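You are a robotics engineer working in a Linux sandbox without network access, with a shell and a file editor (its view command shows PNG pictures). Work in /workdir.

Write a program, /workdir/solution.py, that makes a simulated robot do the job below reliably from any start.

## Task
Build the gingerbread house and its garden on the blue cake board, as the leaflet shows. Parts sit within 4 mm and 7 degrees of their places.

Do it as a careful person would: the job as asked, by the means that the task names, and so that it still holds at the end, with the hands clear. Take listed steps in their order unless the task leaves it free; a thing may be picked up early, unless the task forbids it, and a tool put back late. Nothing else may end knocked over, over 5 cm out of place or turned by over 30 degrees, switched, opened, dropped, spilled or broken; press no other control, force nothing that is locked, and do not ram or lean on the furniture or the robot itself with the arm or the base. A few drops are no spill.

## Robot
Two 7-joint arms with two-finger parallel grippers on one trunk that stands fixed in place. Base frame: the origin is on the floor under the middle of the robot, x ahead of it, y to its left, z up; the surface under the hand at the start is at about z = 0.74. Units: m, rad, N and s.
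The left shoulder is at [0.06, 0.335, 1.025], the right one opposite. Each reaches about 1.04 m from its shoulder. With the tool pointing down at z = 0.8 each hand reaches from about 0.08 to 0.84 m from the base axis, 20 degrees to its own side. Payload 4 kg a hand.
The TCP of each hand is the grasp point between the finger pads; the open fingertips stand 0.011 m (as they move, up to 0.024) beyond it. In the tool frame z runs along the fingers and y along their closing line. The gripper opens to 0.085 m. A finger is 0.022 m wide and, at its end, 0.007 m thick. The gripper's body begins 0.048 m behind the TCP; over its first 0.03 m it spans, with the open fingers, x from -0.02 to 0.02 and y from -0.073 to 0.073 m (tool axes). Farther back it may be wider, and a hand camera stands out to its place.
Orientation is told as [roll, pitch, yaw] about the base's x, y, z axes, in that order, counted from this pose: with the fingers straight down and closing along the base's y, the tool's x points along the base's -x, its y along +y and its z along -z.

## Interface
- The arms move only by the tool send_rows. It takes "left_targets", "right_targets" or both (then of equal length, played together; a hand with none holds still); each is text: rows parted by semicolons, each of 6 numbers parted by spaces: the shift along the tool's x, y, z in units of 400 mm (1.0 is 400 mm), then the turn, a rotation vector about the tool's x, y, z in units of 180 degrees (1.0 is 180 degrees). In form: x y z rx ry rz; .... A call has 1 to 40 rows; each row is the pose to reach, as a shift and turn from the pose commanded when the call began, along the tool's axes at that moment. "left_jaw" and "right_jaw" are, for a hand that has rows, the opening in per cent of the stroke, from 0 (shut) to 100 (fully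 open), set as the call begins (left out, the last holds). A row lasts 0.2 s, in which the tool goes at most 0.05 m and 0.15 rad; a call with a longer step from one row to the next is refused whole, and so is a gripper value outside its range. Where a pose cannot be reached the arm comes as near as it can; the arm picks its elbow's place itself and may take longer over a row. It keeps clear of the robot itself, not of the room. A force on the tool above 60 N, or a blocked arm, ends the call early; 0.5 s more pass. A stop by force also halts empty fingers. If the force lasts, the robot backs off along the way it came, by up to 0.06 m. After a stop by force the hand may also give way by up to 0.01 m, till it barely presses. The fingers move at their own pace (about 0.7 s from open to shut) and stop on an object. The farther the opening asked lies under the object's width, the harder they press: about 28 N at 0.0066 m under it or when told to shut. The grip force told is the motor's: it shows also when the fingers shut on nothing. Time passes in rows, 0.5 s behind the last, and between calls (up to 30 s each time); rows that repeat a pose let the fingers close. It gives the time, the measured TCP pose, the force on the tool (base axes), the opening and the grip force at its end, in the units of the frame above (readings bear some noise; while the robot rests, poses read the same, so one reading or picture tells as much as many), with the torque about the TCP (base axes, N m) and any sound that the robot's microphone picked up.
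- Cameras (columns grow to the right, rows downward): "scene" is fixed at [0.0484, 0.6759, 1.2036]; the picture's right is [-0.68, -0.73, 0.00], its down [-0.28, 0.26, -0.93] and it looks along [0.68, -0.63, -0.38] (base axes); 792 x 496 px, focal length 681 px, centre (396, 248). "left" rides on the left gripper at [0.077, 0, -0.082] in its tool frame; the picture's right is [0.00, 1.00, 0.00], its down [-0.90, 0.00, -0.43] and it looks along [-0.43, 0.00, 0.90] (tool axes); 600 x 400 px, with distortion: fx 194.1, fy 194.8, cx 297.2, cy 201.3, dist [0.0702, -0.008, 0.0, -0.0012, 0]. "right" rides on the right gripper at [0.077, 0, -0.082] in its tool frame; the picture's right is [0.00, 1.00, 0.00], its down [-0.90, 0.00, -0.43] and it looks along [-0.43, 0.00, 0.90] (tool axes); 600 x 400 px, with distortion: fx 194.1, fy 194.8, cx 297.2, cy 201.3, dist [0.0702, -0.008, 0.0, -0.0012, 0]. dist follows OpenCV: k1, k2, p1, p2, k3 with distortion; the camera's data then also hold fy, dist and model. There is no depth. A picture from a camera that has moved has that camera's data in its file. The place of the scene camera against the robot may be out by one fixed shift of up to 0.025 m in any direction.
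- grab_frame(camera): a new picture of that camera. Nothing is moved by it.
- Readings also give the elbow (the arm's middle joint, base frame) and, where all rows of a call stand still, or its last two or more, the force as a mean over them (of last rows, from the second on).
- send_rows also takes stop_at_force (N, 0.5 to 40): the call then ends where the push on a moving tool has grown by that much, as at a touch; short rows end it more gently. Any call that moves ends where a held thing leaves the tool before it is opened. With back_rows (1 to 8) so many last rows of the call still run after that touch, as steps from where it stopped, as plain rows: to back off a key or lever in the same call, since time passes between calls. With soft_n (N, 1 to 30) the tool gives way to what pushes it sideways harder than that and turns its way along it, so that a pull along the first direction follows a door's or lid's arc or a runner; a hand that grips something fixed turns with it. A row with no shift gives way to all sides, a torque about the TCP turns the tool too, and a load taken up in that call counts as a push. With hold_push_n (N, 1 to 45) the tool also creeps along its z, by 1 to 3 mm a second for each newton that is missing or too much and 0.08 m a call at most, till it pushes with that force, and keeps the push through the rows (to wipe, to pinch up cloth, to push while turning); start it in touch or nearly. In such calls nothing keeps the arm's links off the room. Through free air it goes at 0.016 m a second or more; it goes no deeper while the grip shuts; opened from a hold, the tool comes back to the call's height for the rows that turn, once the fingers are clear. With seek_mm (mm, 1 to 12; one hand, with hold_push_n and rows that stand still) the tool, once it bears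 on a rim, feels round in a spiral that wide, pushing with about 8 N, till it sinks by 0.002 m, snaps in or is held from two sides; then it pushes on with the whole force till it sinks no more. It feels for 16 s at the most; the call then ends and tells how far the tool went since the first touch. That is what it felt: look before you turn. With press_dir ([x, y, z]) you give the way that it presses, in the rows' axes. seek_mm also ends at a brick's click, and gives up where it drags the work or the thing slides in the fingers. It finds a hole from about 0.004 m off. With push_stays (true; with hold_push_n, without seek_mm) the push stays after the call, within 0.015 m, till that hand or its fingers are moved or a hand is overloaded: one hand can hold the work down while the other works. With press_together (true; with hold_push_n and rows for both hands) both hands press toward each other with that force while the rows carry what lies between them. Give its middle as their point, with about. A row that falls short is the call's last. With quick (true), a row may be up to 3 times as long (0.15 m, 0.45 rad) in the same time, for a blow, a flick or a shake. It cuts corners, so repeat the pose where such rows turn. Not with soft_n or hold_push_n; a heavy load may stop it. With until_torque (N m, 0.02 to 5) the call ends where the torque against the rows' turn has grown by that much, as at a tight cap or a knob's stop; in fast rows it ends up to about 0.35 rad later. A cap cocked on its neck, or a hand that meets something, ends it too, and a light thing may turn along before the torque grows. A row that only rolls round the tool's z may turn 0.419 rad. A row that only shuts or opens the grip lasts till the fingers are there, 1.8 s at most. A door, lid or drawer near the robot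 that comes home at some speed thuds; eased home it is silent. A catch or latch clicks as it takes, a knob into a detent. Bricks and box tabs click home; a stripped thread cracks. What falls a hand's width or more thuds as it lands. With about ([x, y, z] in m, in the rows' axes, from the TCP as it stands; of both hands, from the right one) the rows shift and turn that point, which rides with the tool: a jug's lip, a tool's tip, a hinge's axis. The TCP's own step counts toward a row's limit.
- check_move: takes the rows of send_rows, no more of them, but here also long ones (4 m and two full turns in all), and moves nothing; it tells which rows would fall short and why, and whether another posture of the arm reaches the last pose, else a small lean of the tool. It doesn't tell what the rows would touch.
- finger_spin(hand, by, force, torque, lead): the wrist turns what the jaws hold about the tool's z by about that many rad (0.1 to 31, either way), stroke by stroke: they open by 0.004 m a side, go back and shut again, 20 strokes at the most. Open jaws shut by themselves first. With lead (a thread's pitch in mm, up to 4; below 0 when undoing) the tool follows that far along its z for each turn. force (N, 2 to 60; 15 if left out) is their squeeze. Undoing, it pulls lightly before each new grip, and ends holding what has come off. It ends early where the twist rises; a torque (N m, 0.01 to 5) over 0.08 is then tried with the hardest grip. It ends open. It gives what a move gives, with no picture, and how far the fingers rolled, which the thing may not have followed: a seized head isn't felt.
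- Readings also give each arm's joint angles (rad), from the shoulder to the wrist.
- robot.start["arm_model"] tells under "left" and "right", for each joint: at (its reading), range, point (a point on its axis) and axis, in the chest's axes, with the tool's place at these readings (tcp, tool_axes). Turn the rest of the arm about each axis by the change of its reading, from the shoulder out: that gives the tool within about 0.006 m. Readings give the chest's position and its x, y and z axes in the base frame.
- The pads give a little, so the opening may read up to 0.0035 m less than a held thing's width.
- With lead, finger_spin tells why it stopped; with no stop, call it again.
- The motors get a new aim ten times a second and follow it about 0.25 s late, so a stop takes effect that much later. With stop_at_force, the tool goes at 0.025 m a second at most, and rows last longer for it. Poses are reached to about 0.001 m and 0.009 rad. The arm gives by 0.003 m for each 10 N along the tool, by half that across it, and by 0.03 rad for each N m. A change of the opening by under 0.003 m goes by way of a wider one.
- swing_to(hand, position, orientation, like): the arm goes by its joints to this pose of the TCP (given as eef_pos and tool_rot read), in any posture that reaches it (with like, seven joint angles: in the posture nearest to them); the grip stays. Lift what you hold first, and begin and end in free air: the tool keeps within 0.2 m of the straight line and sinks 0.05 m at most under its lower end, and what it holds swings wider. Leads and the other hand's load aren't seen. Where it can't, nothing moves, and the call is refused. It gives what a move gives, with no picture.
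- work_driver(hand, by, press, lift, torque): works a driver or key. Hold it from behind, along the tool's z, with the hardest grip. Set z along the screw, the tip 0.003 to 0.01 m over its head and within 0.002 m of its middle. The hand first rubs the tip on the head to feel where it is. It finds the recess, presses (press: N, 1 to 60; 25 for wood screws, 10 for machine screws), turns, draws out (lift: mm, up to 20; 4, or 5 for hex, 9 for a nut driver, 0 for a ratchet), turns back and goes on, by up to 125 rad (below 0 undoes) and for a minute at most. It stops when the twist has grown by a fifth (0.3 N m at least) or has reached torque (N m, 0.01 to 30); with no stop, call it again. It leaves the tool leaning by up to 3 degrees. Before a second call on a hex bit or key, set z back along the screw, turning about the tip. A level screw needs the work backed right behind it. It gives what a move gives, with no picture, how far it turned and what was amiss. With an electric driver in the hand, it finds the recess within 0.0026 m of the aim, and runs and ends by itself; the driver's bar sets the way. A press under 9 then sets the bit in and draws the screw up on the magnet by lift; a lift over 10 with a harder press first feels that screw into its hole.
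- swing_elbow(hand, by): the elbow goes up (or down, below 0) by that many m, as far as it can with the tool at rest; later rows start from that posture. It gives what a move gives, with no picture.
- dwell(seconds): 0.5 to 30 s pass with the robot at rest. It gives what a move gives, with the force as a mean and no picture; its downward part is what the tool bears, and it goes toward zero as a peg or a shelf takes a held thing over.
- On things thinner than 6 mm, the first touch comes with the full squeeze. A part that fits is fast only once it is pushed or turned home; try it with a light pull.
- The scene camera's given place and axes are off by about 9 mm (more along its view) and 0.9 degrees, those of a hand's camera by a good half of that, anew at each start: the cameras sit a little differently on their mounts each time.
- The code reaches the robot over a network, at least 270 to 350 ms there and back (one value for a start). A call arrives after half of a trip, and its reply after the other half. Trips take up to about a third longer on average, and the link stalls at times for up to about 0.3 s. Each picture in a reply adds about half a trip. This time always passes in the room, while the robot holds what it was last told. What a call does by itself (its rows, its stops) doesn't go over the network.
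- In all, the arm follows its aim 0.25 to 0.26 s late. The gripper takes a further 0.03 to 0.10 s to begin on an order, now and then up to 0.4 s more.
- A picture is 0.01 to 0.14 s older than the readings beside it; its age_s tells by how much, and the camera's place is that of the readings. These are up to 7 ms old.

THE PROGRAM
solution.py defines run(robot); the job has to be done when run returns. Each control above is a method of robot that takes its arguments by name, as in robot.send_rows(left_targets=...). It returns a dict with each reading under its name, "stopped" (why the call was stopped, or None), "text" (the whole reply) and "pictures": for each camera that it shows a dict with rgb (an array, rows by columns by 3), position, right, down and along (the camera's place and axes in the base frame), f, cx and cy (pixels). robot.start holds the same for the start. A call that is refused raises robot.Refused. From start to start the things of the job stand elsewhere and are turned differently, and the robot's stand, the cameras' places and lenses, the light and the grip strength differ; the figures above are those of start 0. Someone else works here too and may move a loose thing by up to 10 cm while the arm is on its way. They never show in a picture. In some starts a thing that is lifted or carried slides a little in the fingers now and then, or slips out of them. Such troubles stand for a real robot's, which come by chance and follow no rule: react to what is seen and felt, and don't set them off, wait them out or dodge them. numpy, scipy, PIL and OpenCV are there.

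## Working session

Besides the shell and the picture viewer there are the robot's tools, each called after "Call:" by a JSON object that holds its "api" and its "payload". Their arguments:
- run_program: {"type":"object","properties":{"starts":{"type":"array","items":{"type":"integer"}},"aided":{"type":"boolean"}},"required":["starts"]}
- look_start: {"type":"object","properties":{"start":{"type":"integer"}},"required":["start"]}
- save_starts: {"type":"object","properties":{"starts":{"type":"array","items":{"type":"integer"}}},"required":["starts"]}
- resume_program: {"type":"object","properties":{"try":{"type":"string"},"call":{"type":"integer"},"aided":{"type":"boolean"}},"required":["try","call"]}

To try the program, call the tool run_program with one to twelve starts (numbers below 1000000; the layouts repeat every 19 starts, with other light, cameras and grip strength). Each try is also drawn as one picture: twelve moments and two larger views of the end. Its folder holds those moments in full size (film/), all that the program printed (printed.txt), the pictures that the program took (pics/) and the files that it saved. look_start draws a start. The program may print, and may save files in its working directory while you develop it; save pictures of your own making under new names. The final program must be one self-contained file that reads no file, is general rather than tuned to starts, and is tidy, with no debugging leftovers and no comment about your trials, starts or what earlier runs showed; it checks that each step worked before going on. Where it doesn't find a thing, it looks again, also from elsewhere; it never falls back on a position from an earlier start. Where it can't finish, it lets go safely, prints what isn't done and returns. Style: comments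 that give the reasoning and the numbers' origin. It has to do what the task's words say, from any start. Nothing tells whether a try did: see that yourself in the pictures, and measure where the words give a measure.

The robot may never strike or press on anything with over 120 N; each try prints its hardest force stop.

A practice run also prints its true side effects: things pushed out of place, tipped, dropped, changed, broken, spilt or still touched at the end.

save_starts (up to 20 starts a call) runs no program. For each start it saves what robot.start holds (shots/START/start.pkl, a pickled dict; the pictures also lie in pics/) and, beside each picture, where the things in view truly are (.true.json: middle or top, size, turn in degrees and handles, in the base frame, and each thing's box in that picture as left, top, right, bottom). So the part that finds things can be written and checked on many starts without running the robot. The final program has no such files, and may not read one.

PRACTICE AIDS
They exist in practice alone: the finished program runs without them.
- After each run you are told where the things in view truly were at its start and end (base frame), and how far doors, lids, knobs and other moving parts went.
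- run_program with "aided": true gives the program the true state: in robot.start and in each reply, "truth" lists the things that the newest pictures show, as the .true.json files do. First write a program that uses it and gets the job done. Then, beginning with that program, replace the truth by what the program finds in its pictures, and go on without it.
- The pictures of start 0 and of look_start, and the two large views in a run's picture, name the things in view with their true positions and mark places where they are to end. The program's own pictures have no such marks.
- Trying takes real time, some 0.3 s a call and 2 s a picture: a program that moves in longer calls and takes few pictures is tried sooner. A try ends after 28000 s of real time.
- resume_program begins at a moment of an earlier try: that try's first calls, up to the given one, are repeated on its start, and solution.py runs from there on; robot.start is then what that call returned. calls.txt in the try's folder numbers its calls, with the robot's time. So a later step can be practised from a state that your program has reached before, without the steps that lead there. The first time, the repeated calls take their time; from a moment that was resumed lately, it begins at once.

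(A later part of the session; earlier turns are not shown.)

```bash
cd /workdir && cat src/30_vision.py
```

```text
# -------------------------------------------------------------------------------------- vision

# The hand camera in the tool frame, as its pictures give it; the true mount is found at each start.
MOUNT = shift((76.8, 0, -81.4)) @ turn((-.3486, -.3486, 1.5413))
PIXEL = .6      # scatter of one edge point; thrice what is seen, since neighbours err alike


def spreads(shifts, turns):
    """The covariance of a twist with these standard deviations (mm, rad)."""
    return np.diag(np.r_[np.broadcast_to(shifts, 3), np.broadcast_to(turns, 3)] ** 2.)


class Body:
    """A thing and its pose: in the base frame or, while an arm holds it, in that arm's tool frame."""

    def __init__(self, shape, at, doubt=spreads(5, .05)):
        self.shape, self.pose, self.doubt, self.arm = shape, at, doubt, None

    def place(self, view=None):
        """Its pose in the base frame, now or in a view."""
        if self.arm is None:
            return self.pose
        return (view.tools[self.arm] if view else self.arm.tool) @ self.pose


def white_of(rgb):
    """The camera's colour cast, from the bright grey pixels (mostly the table)."""
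    pixels = rgb[::4, ::4].reshape(-1, 3).astype(float)
    grey = pixels[(pixels.min(1) > 120) & (pixels.max(1) < 245) & (np.ptp(pixels, axis=1) < 40)]
    return np.median(grey / grey[:, :1], axis=0) if len(grey) > 500 else np.full(3, np.nan)


def looks_of(rgb):
    """How much each pixel has each look (0 to 255), by colour ratios that shade hardly changes."""
    r, g, b = np.moveaxis(rgb + 8, -1, 0)
    warm, rich = np.log(r / g), np.log(r / b)
    maps = np.zeros((PLAIN + 1,) + r.shape, np.float32)
    maps[RED] = ramp(warm - .3 * rich, .35, .6)
    brown = ramp(rich, .25, .5) * ramp(warm, .05, .15) * (1 - maps[RED])
    # Biscuit and wood lie on two near curves; this line between them sorts 98 % of their pixels.
    maps[BISCUIT] = brown * ramp(warm + .57 * b / r, .565, .615)
    maps[WOOD] = brown - maps[BISCUIT]
    maps[GREEN] = ramp(-warm, 0, .3) * ramp(np.log(g / b), .35, .6)
    maps[BLUE] = ramp(-rich, .35, .6)
    maps[WHITE] = ramp(np.abs(rich), .55, .3) * ramp(b, 70, 110)
    maps[ICING] = ramp(cv2.morphologyEx(b, cv2.MORPH_TOPHAT, np.ones((9, 9))), 10, 45)
    maps[PLAIN] = 1
    return (maps * ramp(np.maximum(r, np.maximum(g, b)), 30, 50) * 255).astype(np.uint8)


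class View:
    """Where a hand camera stands and how both hands stand in its way; with a picture once it is taken."""

    def __init__(self, arm, tools, widths, rgb=None):
        self.arm, self.tools, self.rgb = arm, tools, rgb
        self.hands = [(gripper(widths[a]), tools[a]) for a in tools]
        self.wobble, self.covers = Body(None, np.eye(4)), {}

    @cached_property
    def looks(self):
        return looks_of((self.rgb / np.nanmedian(self.arm.whites, axis=0)).astype(np.float32))

    @cached_property
    def likes(self):
        return np.minimum(np.moveaxis(self.looks[:PLAIN], 0, -1) @ LIKE.T, 255).astype(np.uint8)

    @cached_property
    def features(self):
        points, marks = cv2.SIFT_create().detectAndCompute(cv2.cvtColor(self.rgb, cv2.COLOR_RGB2GRAY), None)
        return np.array([point.pt for point in points]), marks

    @property
    def camera(self):
        return self.tools[self.arm] @ self.arm.mount.pose @ self.wobble.pose

    def pixels(self, points):
        """Pixels of points in the camera frame, and which of them are in the picture."""
        lens = self.arm.lens
        k1, k2, p1, p2, k3 = lens['dist']
        depth = np.maximum(points[..., 2], 1)
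        x, y = points[..., 0] / depth, points[..., 1] / depth
        rr = np.minimum(x * x + y * y, 4)       # the lens formula folds back far outside the picture
        grow = 1 + rr * (k1 + rr * (k2 + rr * k3))
        u = lens['f'] * (x * grow + 2 * p1 * x * y + p2 * (rr + 2 * x * x)) + lens['cx']
        v = lens['fy'] * (y * grow + 2 * p2 * x * y + p1 * (rr + 2 * y * y)) + lens['cy']
        rows, columns = lens['rgb'].shape[:2]
        return np.stack([u, v], -1), (depth > 20) & (u > 3) & (u < columns - 4) & (v > 3) & (v < rows - 4)

    def rays(self, pixels):
        """The lines of sight of pixels, as unit vectors in the base frame."""
        lens = self.arm.lens
        matrix = np.array([(lens['f'], 0, lens['cx']), (0, lens['fy'], lens['cy']), (0, 0, 1)])
        flat = cv2.undistortPoints(np.array(pixels, float).reshape(-1, 1, 2), matrix, np.array(lens['dist']))[:, 0]
        return unit(np.c_[flat, np.ones(len(flat))]) @ self.camera[:3, :3].T

    def unexplained(self, bodies):
        """The pixels that neither a hand nor one of the bodies covers; the board and racks cover nothing."""
        rows, columns = self.rgb.shape[:2]
        grid = np.mgrid[1.5:columns:4, 1.5:rows:4].T
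        eye, far = self.camera[:3, 3], None
        covered = np.zeros(grid.shape[:2], np.uint8)
        for shape, at in self.hands + [(body.shape, body.place(self)) for body in bodies if body.shape not in BASES]:
            if (shape, at.tobytes()) not in self.covers:
                far = eye + 1200 * self.rays(grid) if far is None else far
                self.covers[shape, at.tobytes()] = shape.blocks(carried(inv(at), eye[None])[0], carried(inv(at), far))
            covered |= self.covers[shape, at.tobytes()].reshape(covered.shape)
        covered = cv2.dilate(cv2.resize(covered, (columns, rows), interpolation=cv2.INTER_NEAREST), np.ones((5, 5)))
        return (covered == 0) & (self.rgb.max(-1) > 40)

    def hidden(self, points, bodies, hands=True):
        """Which points (base frame) lie behind one of the bodies or a hand."""
        eye = self.camera[:3, 3]
        result = np.zeros(len(points), bool)
        for shape, at in self.hands * hands + [(body.shape, body.place(self)) for body in bodies]:
            back = inv(at)
            result[~result] = shape.blocks(carried(back, eye[None])[0], carried(back, points[~result]))
        return result

    def outline(self, body, bodies, every=1):
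        """The body's edge points that show in this view, in its frame: places, outward ways, looks."""
        edges = {name: column[::every] for name, column in body.shape.edges.items()}
        at = body.place(self)
        into = inv(self.camera) @ at
        sight = unit(inv(into)[:3, 3] - edges['at'])
        outward = np.cross(edges['tangent'], sight)
        steep = norm(outward, axis=1) > .25     # an edge seen end on has no clear sides
        outward = unit(outward)
        first, second = dot(edges['first'], sight), dot(edges['second'], sight)
        sharp, line = edges['kind'] == SHARP, edges['kind'] == LINE
        # A sharp edge shows where one of its faces turns away, or where the two differ in look.
        border = (first > .1) & (edges['look'] != edges['other'])
        shows = np.where(sharp, border | (first * second < 0), np.where(line, first > .3, dot(outward, edges['first']) >= 0))
        look = np.where(sharp & ~border & (first < .1), edges['other'], edges['look'])
        toward = np.where((first > 0)[:, None], edges['second'], edges['first'])
        outward[sharp & (dot(outward, toward) < 0)] *= -1
        # The line of sight touches a ball or a rod a little nearer than its middle.
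        lean = (edges['radius'] / norm(inv(into)[:3, 3] - edges['at'], axis=1))[:, None]
        points = edges['at'] + edges['radius'][:, None] * (outward * np.sqrt(np.maximum(1 - lean ** 2, 0)) + sight * lean)
        keep = np.flatnonzero(shows & steep & (look != PLAIN) & self.pixels(carried(into, points))[1])
        # A point just outside the edge must be in plain view too, or the edge cannot be told.
        beside = carried(at, points[keep] + np.where(line[keep], 0, 1.5)[:, None] * outward[keep])
        lost = self.hidden(beside, bodies)
        # Nor can biscuit be told against biscuit behind it.
        brown = ~lost & (look[keep] == BISCUIT)
        behind = beside[brown] + 300 * unit(beside[brown] - self.camera[:3, 3])
        lost[brown] = self.hidden(behind, [other for other in bodies if other.shape in PARTS], hands=False)
        keep = keep[~lost]
        if self.rgb is not None:    # black pixels are a hand's, where its model falls short
            u, v = (self.pixels(carried(into, points[keep]))[0].T + .5).astype(int)
            keep = keep[self.rgb[v, u].max(-1) > 40]
        return points[keep], outward[keep], look[keep]

    def slopes(self, body, points, outward):
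        """Pixels of edge points, their run per mm outward, and the edges' answers to twists of body and camera."""
        into = inv(self.camera) @ body.place(self)
        seen, seen_outward = carried(into, points), outward @ into[:3, :3].T
        pixels = self.pixels(seen)[0]
        run = (self.pixels(seen + .1 * seen_outward)[0] - pixels) / .1
        scale = norm(run, axis=1, keepdims=True)
        return (pixels, run / scale, scale * np.c_[outward, np.cross(points, outward)],
                -scale * np.c_[seen_outward, np.cross(seen, seen_outward)])

    def offsets(self, pixels, ways, look, reach):
        """How many pixels along its way the picture has each edge, and how clear that edge is (0 to 1)."""
        steps = np.arange(-reach - 2.5, reach + 2.6, .5)
        u, v = np.moveaxis(pixels[:, None] + steps[:, None] * ways[:, None], -1, 0).astype(np.float32)
        rows = len(self.rgb)
        colour = cv2.remap(self.rgb.astype(np.float32), u, v, cv2.INTER_LINEAR, borderMode=cv2.BORDER_REPLICATE)
        line = (look == ICING)[:, None]
        sheet = (np.where(line, BISCUIT, look[:, None]) * rows + np.clip(v, 0, rows - 1)).astype(np.float32)
        alike = cv2.remap(np.vstack(self.looks), u, sheet, cv2.INTER_LINEAR) / 255

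        def near(values, by):
            return values[:, 4 + by:len(steps) - 4 + by]

        blue = colour[..., 2]
        ridge = near(blue, 0) - (near(blue, -4) + near(blue, 4)) / 2
        change = near(colour, 2) - near(colour, -2)
        strength = np.select([line, look[:, None] == GREEN], [ridge, change @ (1, -1, 0)], norm(change, axis=-1))
        # White on the white table shows only by being brighter than its shadow.
        brighter = (look == WHITE)[:, None] * ramp(near(blue, -3) - near(blue, 3), 5, 30)
        inner, outer = np.maximum(near(alike, -3), near(alike, -4)), np.minimum(near(alike, 3), near(alike, 4))
        fits = np.where(line, np.maximum(near(alike, -4), near(alike, 4)), inner * np.maximum(1 - outer / np.maximum(inner, .01), brighter))
        before, here, after = strength[:, :-2], strength[:, 1:-1], strength[:, 2:]
        clear = fits[:, 1:-1] * ramp(here, 8, 40) * ((here >= before) & (here > after))
        best = np.arange(len(pixels)), np.argmax(clear * np.exp(-(steps[5:-5] / reach) ** 2), axis=1)
        bend = np.minimum(before[best] - 2 * here[best] + after[best], -1e-6)
        return steps[5:-5][best[1]] + .25 * np.clip((before[best] - after[best]) / bend, -2, 2), clear[best]


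WOBBLE = spreads(.3, .0015)     # what calibration leaves of a camera's error, anew in each view


def weighed(slopes, trust, look):
    """Least-squares weights of edge points. Blur makes a whole outline seem up to 0.3 pixels too fat or too thin."""
    shared = trust * (look != ICING)
    return slopes.T * trust - np.outer(slopes.T @ shared, shared) / (shared.sum() + 1 / .3 ** 2)


def fit(views, movers, bodies, reaches=(6, 4, 3, 2, 2), mounts=()):
    """Moves the movers (and mounts) till their edges lie on those in the pictures.

    Each one's pose and doubt count as what is known beforehand, and are replaced by the result.
    The bodies are all that may stand in the way. Returns for each mover how many of its edge
    points should show and what share of these was found within a pixel.
    """
    unknown = [*movers, *mounts, *(view.wobble for view in views)]
    known = [(u.pose, inv(u.doubt)) for u in (*movers, *mounts)] + [(np.eye(4), inv(WOBBLE))] * len(views)
    columns = {u: np.arange(6 * k, 6 * k + 6) for k, u in enumerate(unknown)}
    bodies = list({*bodies, *movers})
    outlines = {}
    for count, reach in enumerate(reaches):
        blocks, tally = [], {mover: np.zeros(2) for mover in movers}
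        for view, mover in itertools.product(views, movers):
            if count % 2 == 0:
                outlines[view, mover] = view.outline(mover, bodies)
            points, outward, look = outlines[view, mover]
            if len(points):
                pixels, ways, by_body, by_camera = view.slopes(mover, points, outward)
                offset, clear = view.offsets(pixels, ways, look, reach)
                moving = [mover, view.wobble] + [view.arm.mount] * (view.arm.mount in mounts)
                blocks.append((np.concatenate([columns[u] for u in moving]),
                               np.hstack([by_body, by_camera, by_camera][:len(moving)]), offset, clear, look))
                tally[mover] += len(points), np.sum((clear > .3) & (np.abs(offset) < 1))
        step = np.zeros(6 * len(unknown))
        for tolerance in reach * np.array([1, .5, .3, .2, .2]):
            weight, pull = np.zeros((len(step), len(step))), np.zeros(len(step))
            for u, (before, sure) in zip(unknown, known):
                weight[np.ix_(columns[u], columns[u])] = sure
                pull[columns[u]] = sure @ twist(inv(u.pose) @ before)
            for index, slopes, offset, clear, look in blocks:
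                trust = clear / PIXEL ** 2 / (1 + ((offset - slopes @ step[index]) / tolerance / 2) ** 2) ** 2
                weights = weighed(slopes, trust, look)
                weight[np.ix_(index, index)] += weights @ slopes
                pull[index] += weights @ offset
            step = np.linalg.solve(weight, pull)
        for u in unknown:
            u.pose = u.pose @ untwist(step[columns[u]])
    doubt = inv(weight)
    for u in unknown:
        u.doubt = doubt[np.ix_(columns[u], columns[u])]
    return [(shown, found / max(shown, 1)) for shown, found in tally.values()]


def blur_of(shape, doubt):
    """The standard deviation of the shape's worst known key point."""
    slopes = np.concatenate([np.broadcast_to(np.eye(3), (len(shape.keys), 3, 3)),
                             np.cross(shape.keys[:, None], np.eye(3))], -1)
    return np.sqrt(np.einsum('kij,jl,kil->k', slopes, doubt, slopes).max())



def foreseen(view, body, bodies):
    """The blur that would be left of a body's pose after a picture from this view."""
    points, outward, look = view.outline(body, bodies, 2)
    slopes = view.slopes(body, points, outward)[2]
    return blur_of(body.shape, inv(inv(body.doubt) + weighed(slopes, np.full(len(look), 1 / PIXEL ** 2), look) @ slopes))
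```

```bash
cd /workdir && cat src/40_search.py src/50_arm.py
```

```text
# -------------------------------------------------------------------------------------- search

def find_leaflet(views, table):
    """The leaflet as a body, from features of its print that two pictures share; None if too few do."""
    points = [np.zeros((0, 3))]
    for one, other in itertools.combinations(views, 2):
        pairs = cv2.BFMatcher().knnMatch(one.features[1], other.features[1], 2)
        pairs = np.array([(a.queryIdx, a.trainIdx) for a, b in pairs if a.distance < .8 * b.distance])
        if len(pairs):
            eyes = one.camera[:3, 3], other.camera[:3, 3]
            rays = one.rays(one.features[0][pairs[:, 0]]), other.rays(other.features[0][pairs[:, 1]])
            across = np.cross(*rays)
            depths = [dot(np.cross(eyes[1] - eyes[0], ray), across) / (dot(across, across) + 1e-9) for ray in rays[::-1]]
            a, b = (eye + depth[:, None] * ray for eye, depth, ray in zip(eyes, depths, rays))
            points.append((a + b)[(norm(a - b, axis=1) < 12) & (norm(across, axis=1) > .2) & (depths[0] > 100)] / 2)
    points = np.vstack(points) - table * Z
    points = points[(points[:, 2] > 25) & (points[:, 2] < 260) & (norm(points, axis=1) < 1300)]
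    if len(points) < 40:
        return None
    # Slid down a slope of 60 degrees, the card's points fall on the line of its foot.
    turns = spin(np.arange(-45, 45, .5))
    local = carried(inv(turns), points)
    feet = local[..., 0] - local[..., 2] / np.tan(np.radians(60))
    levels = np.arange(500, 1200, 2)
    votes = [np.convolve(np.histogram(foot, levels)[0], np.hanning(11), 'same') for foot in feet]
    way, level = np.unravel_index(np.argmax(votes), np.shape(votes))
    on = np.abs(feet[way] - levels[level]) < 10
    ends = np.sort(local[way, on, 1])[[1, -2]] if on.sum() > 30 else (0, 0)
    # The print is 385 mm wide, with a margin of 20. What is not seen of it may lie on either side.
    return leaflet(turns[way] @ shift((np.median(feet[way, on]), np.mean(ends), table)),
                   max(410 - np.ptp(ends) / 2, 215)) if 280 < np.ptp(ends) < 430 else None


def leaflet(foot, half):
    """A card of size A3 that leans back at 60 degrees from the middle of its foot."""
    return Body(Shape('leaflet', [Prism([(0, 0), (230, 0), (152, 263)], 1, -half, half)], cell=3), foot)


# How far a pixel of each look (columns) speaks for a surface (rows). At a half it says nothing
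# either way: icing lies on biscuit, and parts stand on the board and the racks.
LIKE = np.array([[1, 0, .5, 0, 0, 0, .6], [.5, 1, 0, 0, 0, 0, 0], [0, 0, 1, 0, 0, 0, .5], [.5, .5, .5, 1, 0, 0, .3],
                 [.7, .5, .5, 0, 1, 0, .3], [0, 0, 0, 0, 0, .55, .45], [.4, 0, 0, 0, 0, 0, .6], [0] * 7], np.float32)


class Witness:
    """Judges poses of a shape by the colours that the pictures have where it would be."""

    def __init__(self, shape, views, bodies, holder=None):
        self.shape = shape
        self.sights = [(view, inv(view.camera) @ (view.tools[holder] if holder else np.eye(4)), view.unexplained(bodies))
                       for view in views]

    def judge(self, poses, count=600):
        """For each pose the area (square pixels) that speaks for it less that against it, and all its area."""
        at, normal, look, each = self.shape.sample(count)
        gain, shown = np.zeros((2, len(poses)))
        for view, eye, free in self.sights:
            into = (eye @ poses).astype(np.float32)
            seen = carried(into, at)
            facing = -np.einsum('nij,ni->nj', into[:, :3, :3], into[:, :3, 3]) @ normal.T - dot(at, normal)
            which, patch = np.nonzero(facing > 0)
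            seen = seen[which, patch]
            pixels, inside = view.pixels(seen)
            u, v = ((pixels.T + .5) * inside).astype(int)
            area = (inside & free[v, u]) * facing[which, patch] * each * view.arm.lens['f'] ** 2 / dot(seen, seen) ** 1.5
            gain += np.bincount(which, area * (view.likes[v, u, look[patch]] / 127.5 - 1), len(poses))
            shown += np.bincount(which, area, len(poses))
        return gain, shown

    def spots(self, look, points):
        """Which points have this look in the pictures that show them, of which there must be two."""
        votes, seen = np.zeros((2, len(points)))
        for view, eye, free in self.sights:
            pixels, inside = view.pixels(carried(eye.astype(np.float32), points.astype(np.float32)))
            u, v = (pixels[inside].T + .5).astype(int)
            votes[inside] += free[v, u] * cv2.dilate(view.looks[look], np.ones((3, 3)))[v, u] / 255
            seen[inside] += free[v, u]
        return (votes > 1.5) & (votes > .65 * seen)

    def climb(self, poses, floor=-np.inf, keep=50):
        """Improves the best of the poses by ever smaller random steps; returns the best few."""
        flat = self.shape in BASES

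        def score(tried, count):
            gain = self.judge(tried, count)[0]
            sunk = floor - 3 - carried(tried, self.shape.sample(100)[0])[..., 2].min(1)
            return gain - np.abs(gain) * ramp(sunk, 0, 10)

        middle = shift(self.shape.middle)
        poses = poses[np.argsort(-score(poses, 100))[:keep]]
        for size in np.geomspace(.3, .02, 8 if flat else 14):
            steps = RANDOM.normal(size=(len(poses), 400 // keep, 6)) * size * np.repeat((.6 * self.shape.radius, 1), 3)
            steps *= (RANDOM.random(steps.shape) < .6) * ((1, 1, 0, 0, 0, 1) if flat else 1)
            steps[:, 0] = 0
            tried = poses[:, None] @ middle @ untwist(steps.reshape(-1, 6)).reshape(len(poses), -1, 4, 4) @ inv(middle)
            scores = score(tried.reshape(-1, 4, 4), 100 if size > .1 else 300).reshape(len(poses), -1)
            poses = tried[np.arange(len(poses)), scores.argmax(1)][np.argsort(-scores.max(1))]
            keep = max(6, round(keep * .8))
            poses = poses[:keep]
        return poses


def nearest_views(views, point, count):
    """The views that have the point in plain sight, the nearest first."""
    showing = [view for view in views
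               if view.pixels(carried(inv(view.camera), point[None]))[1][0] and not view.hidden(point[None], [])[0]]
    return sorted(showing, key=lambda view: norm(view.camera[:3, 3] - point))[:count]


def guesses(shape, look, spots, count=2000):
    """Random poses that put a patch of this look on one of the spots: upright, lying, or any way."""
    rests = np.array([np.eye(4), spin(90, X), spin(-90, X), spin(90, Y)])[RANDOM.integers(4, size=count)]
    leans = turn(RANDOM.normal(size=(count, 3)) * RANDOM.choice((.02, .2, 1), (count, 1)))
    turns = spin(RANDOM.uniform(0, 360, count)) @ (np.eye(4) if shape in BASES else leans @ rests)
    at, normal, looks, _ = shape.sample(600)
    anchors = RANDOM.choice(at[(looks == look) & ((normal[:, 2] > .9) | (shape not in BASES))], count)
    return shift(RANDOM.choice(spots, count)) @ turns @ shift(-anchors)


def sightings(shape, views, bodies, low, high, floor):
    """Yields, for the largest unexplained blobs of the shape's colour between two corners, the
    poses that explain the blob best and the views that show it."""
    look = RED if shape in (ROOF, LOLLIPOP) else shape.solids[0].face
    grid = np.stack(np.meshgrid(*map(np.arange, low, high, (6, 6, 6))), -1)
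    spots = Witness(shape, views, bodies).spots(look, grid.reshape(-1, 3)).reshape(grid.shape[:3])
    blobs = ndimage.label(ndimage.maximum_filter(spots, 5 if shape in BASES else 3))[0] * spots
    sizes = np.bincount(blobs[spots])
    for blob in np.argsort(-sizes)[:4]:
        if sizes[blob] > sizes.max() / (4 if shape in BASES else 20):
            points = grid[blobs == blob]
            near = nearest_views(views, np.median(points, axis=0), 5)
            if len(near) > 1:
                yield Witness(shape, near, bodies).climb(guesses(shape, look, points), floor), near


def credit(body, views, bodies):
    """How well the pictures bear out a body's pose: its colours' share for less against, and its area."""
    gain, shown = Witness(body.shape, views, [b for b in bodies if b is not body], body.arm).judge(body.pose[None])
    return gain[0] / max(shown[0], 1), shown[0]


def search(shape, views, bodies, low, high, floor):
    """Looks for a part between two corners; returns it as a body, or None."""
    best, found = 0, None
    for poses, near in sightings(shape, views, bodies, low, high, floor):
        for k, at in enumerate(poses):
            if all(shape.apart(at, other) > 4 for other in poses[:k]):
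                body = Body(shape, at, spreads(4, .1))
                _, share = fit(near, [body], bodies, (5, 4, 3, 2))[0]
                colours, area = credit(body, near, bodies)
                body.note = share, colours, area
                if share > .35 and colours > .35 and share * colours * area ** .2 > best:
                    best, found = share * colours * area ** .2, body
    return found


def search_base(shape, views, bodies, table):
    """Looks for the board or a rack on the table; returns it as a body, or None."""
    top = table - shape.box[0, 2]
    best, found = 0, None
    for poses, near in sightings(shape, views, bodies, (250, -750, top), (1050, 750, top + 1), -np.inf):
        # The slabs are nearly square, so each quarter turn is tried; beads or packed parts tell the right one.
        centre = shift(shape.solids[0].box.mean(0))
        for quarter in spin([0, 90, 180, 270]):
            body = Body(shape, poses[0] @ centre @ quarter @ inv(centre), spreads((15, 15, 1), (.002, .002, .08)))
            _, share = fit(near, [body], bodies, (12, 8, 6, 4, 3, 2))[0]
            packed = [credit(Body(part, body.pose @ at), near, bodies)[0] for part, at in PACKED.get(shape, ())]
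            worth = share * max(credit(body, near, bodies)[0], 0) * (1 + np.mean(packed or [0]))
            body.note = share, credit(body, near, bodies)[0], np.mean(packed or [0])
            if worth > max(best, .1):
                best, found = worth, body
    return found

# ---------------------------------------------------------------------------------------- arms

UPPER, FORE, WRIST = 420.8, 314.3, 309.5    # shoulder to elbow to wrist to TCP, from the arm model
REACH = 724                                 # farthest wrist, 11 mm short of the straight arm
DOWN = np.diag([-1., 1., -1.])              # the tool's axes at roll, pitch and yaw 0


def gap(shape, poses, things, table=-np.inf, every=1):
    """For each pose, the shape's least distance from the table and the things (pairs of shape and pose)."""
    skin = shape.skin[::every].astype(np.float32)
    least = np.minimum(Shape.FAR, (poses[:, 2, :3] @ skin.T).min(1) + poses[:, 2, 3] - table)
    for other, at in things:
        into = inv(at) @ poses
        corners = carried(into, shape.keys)
        near = np.flatnonzero((least > 0) & (corners.min(1) < other.box[1] + Shape.FAR).all(1)
                              & (corners.max(1) > other.box[0] - Shape.FAR).all(1))
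        if len(near):
            least[near] = np.minimum(least[near], other.distance(carried(into[near].astype(np.float32), skin)).min(1))
    return least


def sweep(a, b, step, swing, rounds=0):
    """Poses in a straight line from a (left out) to b: the tool leans the shortest way and rolls about its z."""
    across = np.cross(a[:3, 2], b[:3, 2])
    lean = unit(across) * np.arctan2(norm(across), a[:3, 2] @ b[:3, 2])
    rest = inv(turn(lean) @ a) @ b
    roll = np.arctan2(rest[1, 0], rest[0, 0]) + 2 * np.pi * rounds
    way = b[:3, 3] - a[:3, 3]
    count = int(max(norm(way) / step, (norm(lean) + abs(roll)) / swing)) + 1
    shares = np.linspace(0, 1, count + 1)[1:, None]
    return shift(a[:3, 3] + shares * way) @ turn(shares * lean) @ pose(a[:3, :3]) @ turn(shares * roll * Z)


class Arm:
    """One arm with its gripper and camera, and what it holds."""

    def __init__(self, robot, name):
        self.robot, self.name, self.side = robot, name, 1 if name == 'left' else -1
        self.shoulder = 1000 * np.array(robot.start['chest position']) + (60, 335 * self.side, 0)
        self.lens, self.whites = robot.start['pictures'][name], []
        self.mount = Body(None, MOUNT, spreads((6, 6, 9), .012))
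        self.held, self.other, self.bias = None, None, np.zeros(3)
        self.read(robot.start)

    def read(self, reply):
        axes = Rotation.from_euler('xyz', reply[self.name + '_tool_rot']).as_matrix() @ DOWN
        self.tool = pose(axes, 1000 * np.array(reply[self.name + '_eef_pos']) + self.bias)
        self.width = 1000 * reply[self.name + '_width']
        self.joints = np.array(reply[self.name + '_joint angles'])
        self.elbow = 1000 * np.array(reply[self.name + '_elbow'])

    def picture(self):
        shot = self.robot.grab_frame(camera=self.name)['pictures'][self.name]
        tool = pose(np.c_[shot['right'], shot['down'], shot['along']], 1000 * np.array(shot['position'])) @ inv(MOUNT)
        # The camera's pose is told more finely than the tool's, whose reading is up to 1 mm beside it.
        self.bias, self.tool = self.bias + tool[:3, 3] - self.tool[:3, 3], tool
        self.whites.append(white_of(shot['rgb']))
        return self.view(tool, shot['rgb'])

    def view(self, tool, rgb=None):
        arms = self, self.other
        return View(self, dict(zip(arms, (tool, self.other.tool))), {arm: arm.width for arm in arms}, rgb)

    # What the arm can reach. All plans are made for the posture with the elbow at its highest.

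    def bones(self, tools):
        """Elbow and wrist for tool poses."""
        wrist = tools[..., :3, 3] - WRIST * tools[..., :3, 2]
        line, length = unit(wrist - self.shoulder), norm(wrist - self.shoulder, axis=-1, keepdims=True)
        ahead = np.minimum((UPPER ** 2 - FORE ** 2 + length ** 2) / (2 * length), UPPER)
        return self.shoulder + ahead * line + np.sqrt(UPPER ** 2 - ahead ** 2) * unit(Z - line[..., 2:] * line), wrist

    def posture(self, tools):
        """For tool poses: the wrist's distance from the shoulder and the angles of the last three joints."""
        elbow, wrist = self.bones(tools)
        x, y, z = np.moveaxis(tools[..., :3, :3], -1, 0)
        fore, left = unit(wrist - elbow), unit(np.cross(Z, wrist - self.shoulder))
        hinge = np.cross(z, fore)
        return (np.where(wrist[..., 0] > 170, norm(wrist - self.shoulder, axis=-1), np.inf),    # clear of the trunk
                self.side * np.arctan2(dot(z, left), dot(z, np.cross(left, fore))),
                np.arccos(np.clip(dot(z, fore), -1, 1)), self.side * np.arctan2(dot(hinge, x), dot(hinge, y)))

    def strain(self, tools):
        """How awkward tool poses are: about 1 near a joint's end or at a lean of 45 degrees, infinite out of reach."""
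        length, twirl, bend, roll = self.posture(tools)
        lean = np.arccos(np.clip(-tools[..., 2, 2], -1, 1))
        able = (length > 280) & (length < REACH) & (abs(twirl) < 2.4) & (bend > .22) & (bend < 1.92) & (abs(roll) < 2.85)
        return np.where(able & (lean < 1.5), (lean / .8) ** 2 + .7 * ramp(length, 690, REACH) + ramp(length, 360, 280)
                        + ramp(bend, .45, .22) + .5 * ramp(abs(roll), 2.5, 2.85), np.inf)

    def spine(self, tools):
        """Middles of balls, 50 mm in radius, that cover the forearm and the wrist; the last two lie in the hand."""
        elbow, wrist = (point[..., None, :] for point in self.bones(tools))
        return np.concatenate([elbow + np.linspace(0, .8, 5)[:, None] * (wrist - elbow),
                               carried(tools, np.outer((-WRIST, -250, -190, -120, -50), Z))], -2)

    def between(self, tools, others):
        """For each tool pose, the least room between the two arms' links, with the other at any of these poses."""
        apart = norm(self.spine(tools)[:, :, None, None] - self.other.spine(others), axis=-1) - 100
        apart[:, -2:, :, -2:] = np.inf
        return apart.min((1, 2, 3))

    def room(self, tools, things, table, every=1):
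        """For each tool pose, the least distance of hand and load from the things and the other arm."""
        things = things + self.other.load(self.other.tool)
        least = self.between(tools, self.other.tool[None]) - 20
        for shape, at in self.load(tools):
            least = np.minimum(least, gap(shape, at, things, table, every))
        return least

    def load(self, tools):
        """The hand and what it holds, as pairs of shape and pose."""
        return [(gripper(self.width), tools)] + ([(self.held.shape, tools @ self.held.pose)] if self.held else [])

    def route(self, goal, things, table):
        """A free way to the goal as lists of row poses, one for each leg; None if none is found."""
        start = self.tool
        margin = min(12, *(self.room(np.array([start, goal]), things, table) - 1.5))

        def raised(at, level):
            return self.within(shift((level - at[2, 3]) * Z) @ at)

        def corners():
            top = max(start[2, 3], goal[2, 3])
            yield start, goal
            for level in top + np.array([0, 40, 90, 160]):
                yield start, raised(start, level), raised(goal, level), goal
            for _ in range(40):
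                level = top + RANDOM.uniform(0, 120)
                place = (start + goal)[:3, 3] / 2 + RANDOM.uniform((-150, -150, 0), (50, 150, 150))
                via = raised(frame(-Z + RANDOM.normal(0, .3, 3), RANDOM.normal(size=3), place), max(level, place[2]))
                yield start, raised(start, level), via, raised(goal, level), goal

        for stops in corners():
            legs, roll = [], self.joints[6]
            for a, b in zip(stops, stops[1:]):
                # The last joint cannot go all the way round, so of the two ways to roll only one is open.
                for rounds in (0, 1, -1):
                    leg = self.within(sweep(a, b, 17, .065, rounds))
                    length, twirl, bend, rolls = self.posture(leg)
                    rolls = np.unwrap(np.r_[roll, rolls])[1:]
                    if abs(rolls[-1]) < np.pi:
                        break
                roll = rolls[-1]
                if not np.all((length > 265) & (length < np.inf) & (abs(twirl) < 2.7) & (bend > .17) & (bend < 1.97)):
                    break
                legs.append(leg)
            else:
                if all(self.room(leg, things, table, every).min() >= margin for every in (7, 1) for leg in legs):
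                    return [leg[(len(leg) - 1) % 2::2] for leg in legs]
        return None

    def within(self, tools):
        """The poses, drawn toward the shoulder where they are out of reach."""
        line = self.bones(tools)[1] - self.shoulder
        return shift(-unit(line) * np.maximum(norm(line, axis=-1, keepdims=True) - REACH - 3, 0)) @ tools

    # Moving. Rows count from the measured pose, so that no error is carried along.

    def rows(self, poses):
        numbers = twist(inv(self.tool) @ np.array(poses)) / np.repeat((400, np.pi), 3)
        return {self.name + '_targets': ';'.join(' '.join(f'{n:.6f}' for n in row) for row in numbers)}

    def call(self, control, **arguments):
        """Runs a control of the robot; returns whether a force stopped it."""
        try:
            reply = getattr(self.robot, control)(**arguments)
        except self.robot.Refused as refusal:
            raise Trouble(f'the {self.name} arm refused a move: {refusal}')
        self.read(reply)
        self.other.read(reply)
        if 'left the tool' in (reply['stopped'] or ''):
            raise Trouble(f'what the {self.name} hand held has left it')
        return reply['stopped'] is not None

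    def lift_elbow(self):
        """Left to itself the elbow wanders aside as the tool rolls."""
        highest, wrist = self.bones(self.tool)
        circle = norm(np.cross(highest - self.shoulder, unit(wrist - self.shoulder)))
        if norm(self.elbow - highest) > .35 * circle + 10:
            self.call('swing_elbow', hand=self.name, by=np.clip((highest[2] - self.elbow[2]) / 1000, .005, .4))

    def travel(self, legs):
        """Follows a route, ten rows at a time. The arm lags and cuts corners, so it lingers at each."""
        poses = [at for leg in legs for at in (*leg, leg[-1])][:-1]
        for part in np.array_split(poses, -(-len(poses) // 10)):
            self.lift_elbow()
            if self.robot.check_move(**self.rows(part)).get(self.name + ' hand would fall short', '').startswith('row'):
                raise Trouble(f'the {self.name} arm cannot follow its route')
            if self.call('send_rows', **self.rows(part)) or norm((self.tool - part[-1])[:3, 3]) > 10:
                raise Trouble(f'the {self.name} arm was held up on its way')
        self.lift_elbow()

    def line(self, goal, step=15, **options):
        """Goes straight to the goal, so many mm a row; returns whether a force stopped it."""
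        poses = sweep(self.tool, goal, step, .1)
        return any(self.call('send_rows', **self.rows(part), **options)
                   for part in np.array_split(poses, -(-len(poses) // 40)))

    def settle(self, goal):
        """A long move lands up to 1.5 mm off, a short one within 0.5 mm."""
        for _ in range(3):
            error = twist(inv(self.tool) @ goal)
            if norm(error[:3]) + 100 * norm(error[3:]) > .8 and self.line(goal, 8):
                raise Trouble(f'the {self.name} hand met something')

    def jaws(self, width):
        if not width or abs(width - self.width) > 1.5:
            self.call('send_rows', **self.rows([self.tool]), **{self.name + '_jaw': min(width / .85, 100)})
```

```bash
cd /workdir && cat src/60_grasps.py src/70_job.py
```

```text
# -------------------------------------------------------------------------------------- grasps

BACK = 45       # a hand comes to a grasp, and leaves it, from this far behind


def backed(tool, shares=1):
    return tool @ shift(-BACK * np.multiply.outer(shares, Z))


def opening(width):
    """How far the fingers open to take or leave a thing: 4.5 mm or more on each side, where they can."""
    return min(4 * np.ceil((width + 9) / 4), 85)


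def pinch(shape, tips):
    """What shutting does with the fingertips' middle at these poses: the tool's poses, the widths and the costs."""
    patches = shape.patches(2.5, icing=False)
    corners = shape.solids[0].corners(np.inf) if shape in (FORKED, POINTED) else np.zeros((0, 3))
    normals = np.vstack([patches['normal'], 0 * corners])
    x, y, z = np.moveaxis(carried(inv(tips).astype(np.float32), np.vstack([patches['at'], corners]).astype(np.float32)), -1, 0)
    under = (abs(x) < 9.5) & (z > -36) & (z < -.5)      # the pads, 22 by 37.5 mm, less a margin
    around = (abs(x) < 12.5) & (z < 1.2)
    ends, wider, middles, radii, square = [], [], [], [], []
    for side in (1, -1):
        end = np.where(under, side * y, -99).max(1)
        touch = under & (side * y > end[:, None] - .6)
        on_corner = touch[:, len(patches['at']):].sum(1) > 1        # the tip of a tree's tier lies flat on a pad
        touch = touch / np.maximum(touch.sum(1, keepdims=True), 1)
        middle = np.c_[dot(touch, x), dot(touch, z)]
        ends.append(end)
        wider.append(np.where(around, side * y, -99).max(1) - end)
        middles.append(middle)
        radii.append(np.sqrt(np.maximum(dot(touch, x * x + z * z) - dot(middle, middle), 0)))
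        square.append(np.maximum(side * dot(unit(touch @ normals), tips[:, :3, 1]), .96 * on_corner))
    width, middle = np.sum(ends, 0), np.mean(middles, 0)
    radius, square, wider = np.min(radii, 0), np.min(square, 0), np.sum(wider, 0)
    centre = carried(inv(tips), np.average(patches['at'], 0, patches['area'])[None])[:, 0, ::2]
    # The two contacts must face each other, within 26 degrees of square, and nothing may reach the links or the body.
    holds = ((width > 5) & (width < 80.5) & (square > .9) & (wider < 3)
             & (norm(middles[0] - middles[1], axis=1) < np.sum(radii, 0) + 1.5)
             & ~((abs(x) < 24) & (z < -35) | (z < -70)).any(1))
    cost = (5 / (radius + 2) + 20 * (1 - square) + wider / 2 + norm(middle - centre, axis=1) / 40 + width / 70
            + abs(middle[:, 0]) / 6 + 1.5 * ramp(middle[:, 1], -7, -2) + ramp(middle[:, 1], -16, -30))
    width = np.clip(width, 0, 85)
    tools = tips @ shift(np.c_[0 * width, (ends[0] - ends[1]) / 2, -fingertip(width)])
    return tools[holds], width[holds], cost[holds]


@lru_cache(None)
def grasps(shape):
    """All grasps of a shape: the tool's poses in its frame, the widths, and costs that are 0 for the surest.

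    Each bit of the surface is tried under a pad, from all round and at several depths.
    """
    patches = shape.patches(6.5, icing=False)
    at, normal = patches['at'], patches['normal']
    faces, others = normal[:, 1] > .999, abs(normal[:, 1]) < .999
    lines = [(at[faces], normal[faces], [12 * Z]), (at[others], normal[others], [2.7 * Z, 7 * Z, 13 * Z])]
    if shape in (DOOR, WINDOW):     # a gable that lies flat has no parallel edges near enough; foot and slope serve
        foot = others & (at[:, 2] < 1)
        lines += [(at[foot], carried(spin(angle, Y), normal[foot]), [2.7 * Z]) for angle in (-22.5, 22.5)]
    if shape in (FORKED, POINTED):
        lines.append((np.outer((25, 46, 67), Z), X[None], [2.7 * Z, 7 * Z, 13 * Z]))
    if shape is ROOF:               # the knob is short, so a leaning hand takes it with a corner of its pads
        lines.append((shape.solids[1].b, spin(np.arange(0, 180, 15), Y)[:, :3, 0],
                      [(x, 0, z) for x in (-5, 0, 5) for z in (3, 4.5, 6)]))
    tips = []
    for places, normals, offsets in lines:
        # The tool's y lies along the normal; its turns about that begin square to a plate.
        closing = frame(normals, np.where(abs(normals[:, 1:2]) > .99, Z, Y), places) @ spin(90, X)
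        tips += [(closing[:, None] @ spin(np.arange(0, 360, 15), Y) @ shift(offset)).reshape(-1, 4, 4) for offset in offsets]
    tips = np.concatenate(tips)
    tools, widths, costs = map(np.concatenate, zip(*[pinch(shape, part) for part in np.array_split(tips, len(tips) // 200)]))
    # The two sides of a grasp find it twice.
    closing = tools[:, :3, 1] * np.sign(tools[:, :3, 1] @ (1, .7, .3))[:, None]
    kept = np.unique(np.c_[tools[:, :3, 3], 20 * tools[:, :3, 2], 20 * closing].round(), axis=0, return_index=True)[1]
    return (np.concatenate([tools[kept], tools[kept] @ spin(180)]), np.tile(widths[kept], 2),
            np.tile(costs[kept] - costs.min(), 2))


def headroom(shape, at, things, table, margin):
    """How far the shape must rise from this pose to be so far from everything."""
    lifts = np.arange(2, 120, 2.)
    return lifts[np.argmax(np.r_[gap(shape, shift(np.outer(lifts, Z)) @ at, things, table)[:-1] >= margin, True])]


def tightness(least):
    """The cost of passing things at this distance."""
    return 4 * ramp(least, 5, 0) + ramp(least, 12, 4) if least > .1 else np.inf


class Site:
    """Where a part lies or is to go, and what each grasp of it costs an arm there.

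    The poses are those that the part may have in the hand there. Each may ask for a wider opening.
    """

    def __init__(self, arm, shape, poses, things, table, holds, wider=0):
        self.poses, self.things, self.table, self.widths = poses, things, table, holds[1]
        self.wider = np.broadcast_to(wider, len(poses))
        self.lift = headroom(shape, poses[0], things, table, 12)
        self.tools = poses[:, None] @ holds[0]
        self.strain = self.wider[:, None] / 10 + np.max(
            [arm.strain(at) for at in (self.tools, backed(self.tools), shift(self.lift * Z) @ self.tools)], 0)
        self.least, self.best = self.strain.min(0), {}

    def cost(self, k):
        """The cost of grasp k, in the best of the poses; best[k] then tells which that is."""
        if k not in self.best:
            best = np.inf, 0
            for twin in np.argsort(self.strain[:, k])[:10]:
                if self.strain[twin, k] < best[0]:
                    best = min(best, (self.strain[twin, k] + tightness(self.room(twin, k)), twin))
            self.best[k] = best
        return self.best[k][0]

    def room(self, twin, k):
        tool, wide = self.tools[twin, k], gripper(opening(self.widths[k] + self.wider[twin]))
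        shares = np.array([0, .3, .6, 1])
        least = np.inf
        for hand, tools, every in ((wide, tool[None], 5), (wide, backed(tool, shares), 1),
                                   (gripper(self.widths[k]), shift(np.outer(shares, self.lift * Z)) @ tool, 1)):
            if least > 0:
                least = min(least, gap(hand, tools, self.things, self.table, every).min())
        return least


class Meeting:
    """What each grasp of a part costs while the other hand has it by a given grasp."""

    def __init__(self, shape, grip, width):
        self.grip, self.width = grip, width
        self.grips, self.widths, _ = grasps(shape)
        # Below 55 degrees the wrists meet; beyond 140 the hands would have to lie level.
        angle = np.degrees(np.arccos(np.clip(self.grips[:, :3, 2] @ grip[:3, 2], -1, 1)))
        apart = norm(self.grips[:, :3, 3] + 10 * self.grips[:, :3, 2] - grip[:3, 3] - 10 * grip[:3, 2], axis=1)
        self.least = np.where((angle > 55) & (angle < 145), 2 * ramp(angle, 90, 145) + ramp(apart, 50, 10), np.inf)

    def cost(self, k):
        hands = (self.grip, self.width), (self.grips[k], self.widths[k])
        least = np.inf
        for every, shares in ((5, [0]), (1, [0, .3, .6, 1])):
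            for (moving, width), (still, held) in (hands, hands[::-1]):
                if least > 2:
                    least = min(least, gap(gripper(opening(width)), backed(moving, shares), [(gripper(held), still)], every=every).min())
        return self.least[k] + tightness(least - 2)


def cheapest(own, sites, patience=1200):
    """The cost and number of the grasp that costs least at all the sites together; the cost is infinite if none serves."""
    bounds = own + sum(site.least for site in sites)
    order = np.argsort(bounds)[:np.isfinite(bounds).sum()]
    best = np.inf, 0
    # After the most promising ones a thinned choice will do, since neighbours are much alike.
    for k in np.r_[order[:300], order[300::len(order) // patience + 1]]:
        total, rest = own[k], bounds[k] - own[k]
        for site in sites:
            if total + rest < best[0]:
                total, rest = total + site.cost(k), rest - site.least[k]
            else:
                total = np.inf
        best = min(best, (total, k))
    return best

# ----------------------------------------------------------------------------------------- job

# The leaflet's steps, with each part's place on the board; within a step the order is free. The places
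# follow from the beads and the parts' sizes: a roof panel lies on the gables' slopes, against their hooks.
STEPS = [[(WALL, shift((36 * side, 25, 0)) @ spin(90)) for side in (-1, 1)],
         [(DOOR, shift((0, -17, 0))), (WINDOW, shift((0, 67, 0)))],
         [(ROOF, shift((30.3 * side, 25, 72.7)) @ spin(45 * side, Y) @ spin(90, X)) for side in (-1, 1)],
         [(CHIMNEY, shift((0, 25, 92.9)))],
         [(FORKED, shift((108 * side, 30, 0))) for side in (-1, 1)],
         [(POINTED, shift((108 * side, 30, 0)) @ spin(90)) for side in (-1, 1)],
         [(LOLLIPOP, shift((80 * side, -35, 0))) for side in (-1, 1)],
         [(GATE, shift((0, -80, 0)))] + [(FENCE, shift((90 * side, -80, 0))) for side in (-1, 1)]]

# Each hand's first look round, as the left one makes it: the TCP, the camera's bearing from it and the
# tool's lean away from the robot. All are above the leaflet's top and, together, show each spot twice.
SURVEY = [((430, 170, 1020), 270, 0), ((620, 330, 1020), 270, 0), ((450, 450, 1020), 280, 0), ((640, 420, 1020), 20, 0),
          ((470, 380, 1020), 90, 0), ((620, 170, 1030), 90, 25), ((500, -20, 1020), 90, 10)]
TABLE_ZONE = (280, -750), (1020, 750)


class Scene:
    """What stands on the table, and the ways to find it out."""

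    def __init__(self, robot):
        self.arms = left, right = Arm(robot, 'left'), Arm(robot, 'right')
        left.other, right.other = right, left
        self.table, self.bodies, self.board = 740, [], None

    def things(self, *but):
        return [(body.shape, body.pose) for body in self.bodies if body.arm is None and body not in but]

    def go(self, arm, goal):
        """Takes the tool to a pose by a free way; the other arm makes room if it must and holds nothing."""
        legs = arm.route(goal, self.things(), self.table)
        if legs is None and not arm.other.held and self.park(arm.other):
            legs = arm.route(goal, self.things(), self.table)
        if legs is None:
            raise Trouble(f'the {arm.name} arm has no free way')
        arm.travel(legs)

    def park(self, arm):
        """Takes an arm to its own side, high above everything; returns whether it moved."""
        home = frame(-Z, X, (400, 470 * arm.side, 1000))
        legs = norm((arm.tool - home)[:3, 3]) > 20 and arm.route(home, self.things(), self.table)
        if legs:
            arm.travel(legs)
        return bool(legs)

    def nearer_arm(self, point):
        return min(self.arms, key=lambda arm: norm(arm.shoulder - point))

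    def survey(self):
        views = []
        for arm in self.arms:
            self.park(arm.other)
            arm.jaws(85)
            for place, bearing, lean in SURVEY:
                self.go(arm, shift(np.multiply(place, (1, arm.side, 1))) @ spin(-lean, Y) @ spin(bearing * arm.side) @ frame(-Z, X))
                views.append(arm.picture())
        return views

    def viewpoints(self, arm, target, near, far, busy=None):
        """Tool poses that are free and have the target in the part of the picture that the fingers leave open.

        They keep clear of the other arm at the busy poses too. Those that are easy to get to come first.
        """
        count = 2000
        turns = frame(RANDOM.normal(0, .5, (count, 3)) * (1, 1, 0) - Z, RANDOM.normal(size=(count, 3)))
        rays = unit(RANDOM.uniform((-.8, -.55, 1), (.8, 0, 1), (count, 3))) * RANDOM.uniform(near, far, (count, 1))
        tools = shift(target - carried(turns @ arm.mount.pose, rays[:, None])[:, 0]) @ turns
        effort = arm.strain(tools) + abs(arm.posture(tools)[3] - arm.joints[6]) / 3 + RANDOM.uniform(0, 2, count)
        tools = tools[np.argsort(effort)[:min(150, np.isfinite(effort).sum())]]
        things = self.things()
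        if busy is not None:
            tools = tools[arm.between(tools, busy) > 35]
            things += [thing for at in busy for thing in arm.other.load(at)]
        return tools[arm.room(tools, things, self.table, 2) >= 14]

    def visit(self, arm, tools):
        """Takes a picture from the first of these poses that the arm gets to."""
        for tool in tools[:4]:
            legs = arm.route(tool, self.things(), self.table)
            if legs:
                arm.travel(legs)
                return arm.picture()
        raise Trouble(f'the {arm.name} hand finds no place to look from')

    def look_round(self, arm, target, near, far, views):
        """Looks at a point from as different a side and with as different a turn of the hand as can be."""
        tools = self.viewpoints(arm, target, near, far)
        eyes = tools @ arm.mount.pose
        new = [np.min([norm(eye[:3, 3] - view.camera[:3, 3]) / near + norm(eye[:3, :3] - view.camera[:3, :3]) / 2
                       for view in views] or [0]) for eye in eyes]
        return self.visit(arm, tools[np.argsort(np.negative(new), kind='stable')])

    def look_at(self, arm, body, busy=None):
        """Looks at a body from where a picture adds most to what is known of it."""
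        middle = carried(body.place(), body.shape.middle[None])[0]
        near = 90 + .6 * body.shape.radius
        tools = self.viewpoints(arm, middle, near, near + 90, busy)[:25]
        if len(tools) < 5:
            tools = np.concatenate([tools, self.viewpoints(arm, middle, near + 60, near + 250, busy)[:20]])
        blurs = [foreseen(arm.view(tool), body, self.bodies) for tool in tools]
        return self.visit(arm, tools[np.argsort(blurs * np.linspace(1, 1.3, len(tools)))])

    def calibrate(self, views):
        """Fits the board and both cameras' mounts together; the board may lie either way round."""
        mounts = [arm.mount for arm in self.arms]
        results = []
        for at in self.board.pose @ spin([0, 180]):
            for shape, reaches in ((BARE_BOARD, (24, 16, 12, 8, 5, 3)), (BOARD, (4, 3, 2, 2))):
                board = Body(shape, at, spreads((20, 20, 3), (.003, .003, .1)))
                for mount in mounts:
                    mount.pose, mount.doubt = MOUNT if shape is BARE_BOARD else mount.pose, spreads((6, 6, 9), .012)
                _, share = fit(views, [board], [], reaches, mounts)[0]
                at = board.pose
            results.append((share, at, [mount.pose for mount in mounts]))
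        share, self.board.pose, poses = max(results, key=lambda result: result[0])
        for mount, at in zip(mounts, poses):
            mount.pose = at
        for view in views:
            view.wobble.pose = np.eye(4)
        self.table = self.board.pose[2, 3] - 12.5
        return share > .65

    def explore(self):
        """Finds the board, the cameras' true places, the leaflet, the racks and all parts."""
        views = self.survey()
        self.board = search_base(BARE_BOARD, views, [], self.table)
        if not self.board:
            raise Trouble('the cake board is not to be seen')
        self.board.shape, centre = BOARD, self.board.pose[:3, 3]
        # Till it is found, the leaflet is taken to stand right behind the board, and all else to be as high as a gable.
        self.bodies = [leaflet(shift((carried(self.board.pose, BOARD.keys)[:, 0].max(), centre[1], self.table)), 400),
                       Body(Shape('parts', [block((-400, 400), (-800, 800), (0, 100))], cell=5), shift(centre))]
        close = []
        for _ in range(3):
            for arm in self.arms[::-1]:
                self.park(arm.other)
                for _ in range(4):
                    close.append(self.look_round(arm, centre, 190, 270, [view for view in close if view.arm is arm]))
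            if self.calibrate(close + nearest_views(views, centre, 4)):
                break
        else:
            raise Trouble('the cake board does not look as it should')
        card = find_leaflet(nearest_views(views + close, centre + (220, 0, 100), 12), self.table)
        for arm in self.arms * 3:
            if not card:
                self.park(arm.other)
                views.append(self.look_round(arm, centre + (220, 0, 100), 300, 450, views))
                card = find_leaflet(nearest_views(views + close, centre + (220, 0, 100), 20), self.table)
        self.bodies = [self.board, card or self.bodies[0]]
        for rack, packed in PACKED.items():
            found = search_base(rack, views, self.bodies, self.table)
            if found:
                self.bodies += [found] + [Body(shape, found.pose @ at) for shape, at in packed]
        for shape in (ROOF, ROOF, LOLLIPOP, LOLLIPOP, CHIMNEY):
            self.search(shape, views, *TABLE_ZONE, 50)

    def search(self, shape, views, low, high, height):
        body = search(shape, views, self.bodies, (*low, self.table + 4), (*high, self.table + height), self.table)
        self.bodies += [body] if body else []
        return body
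```

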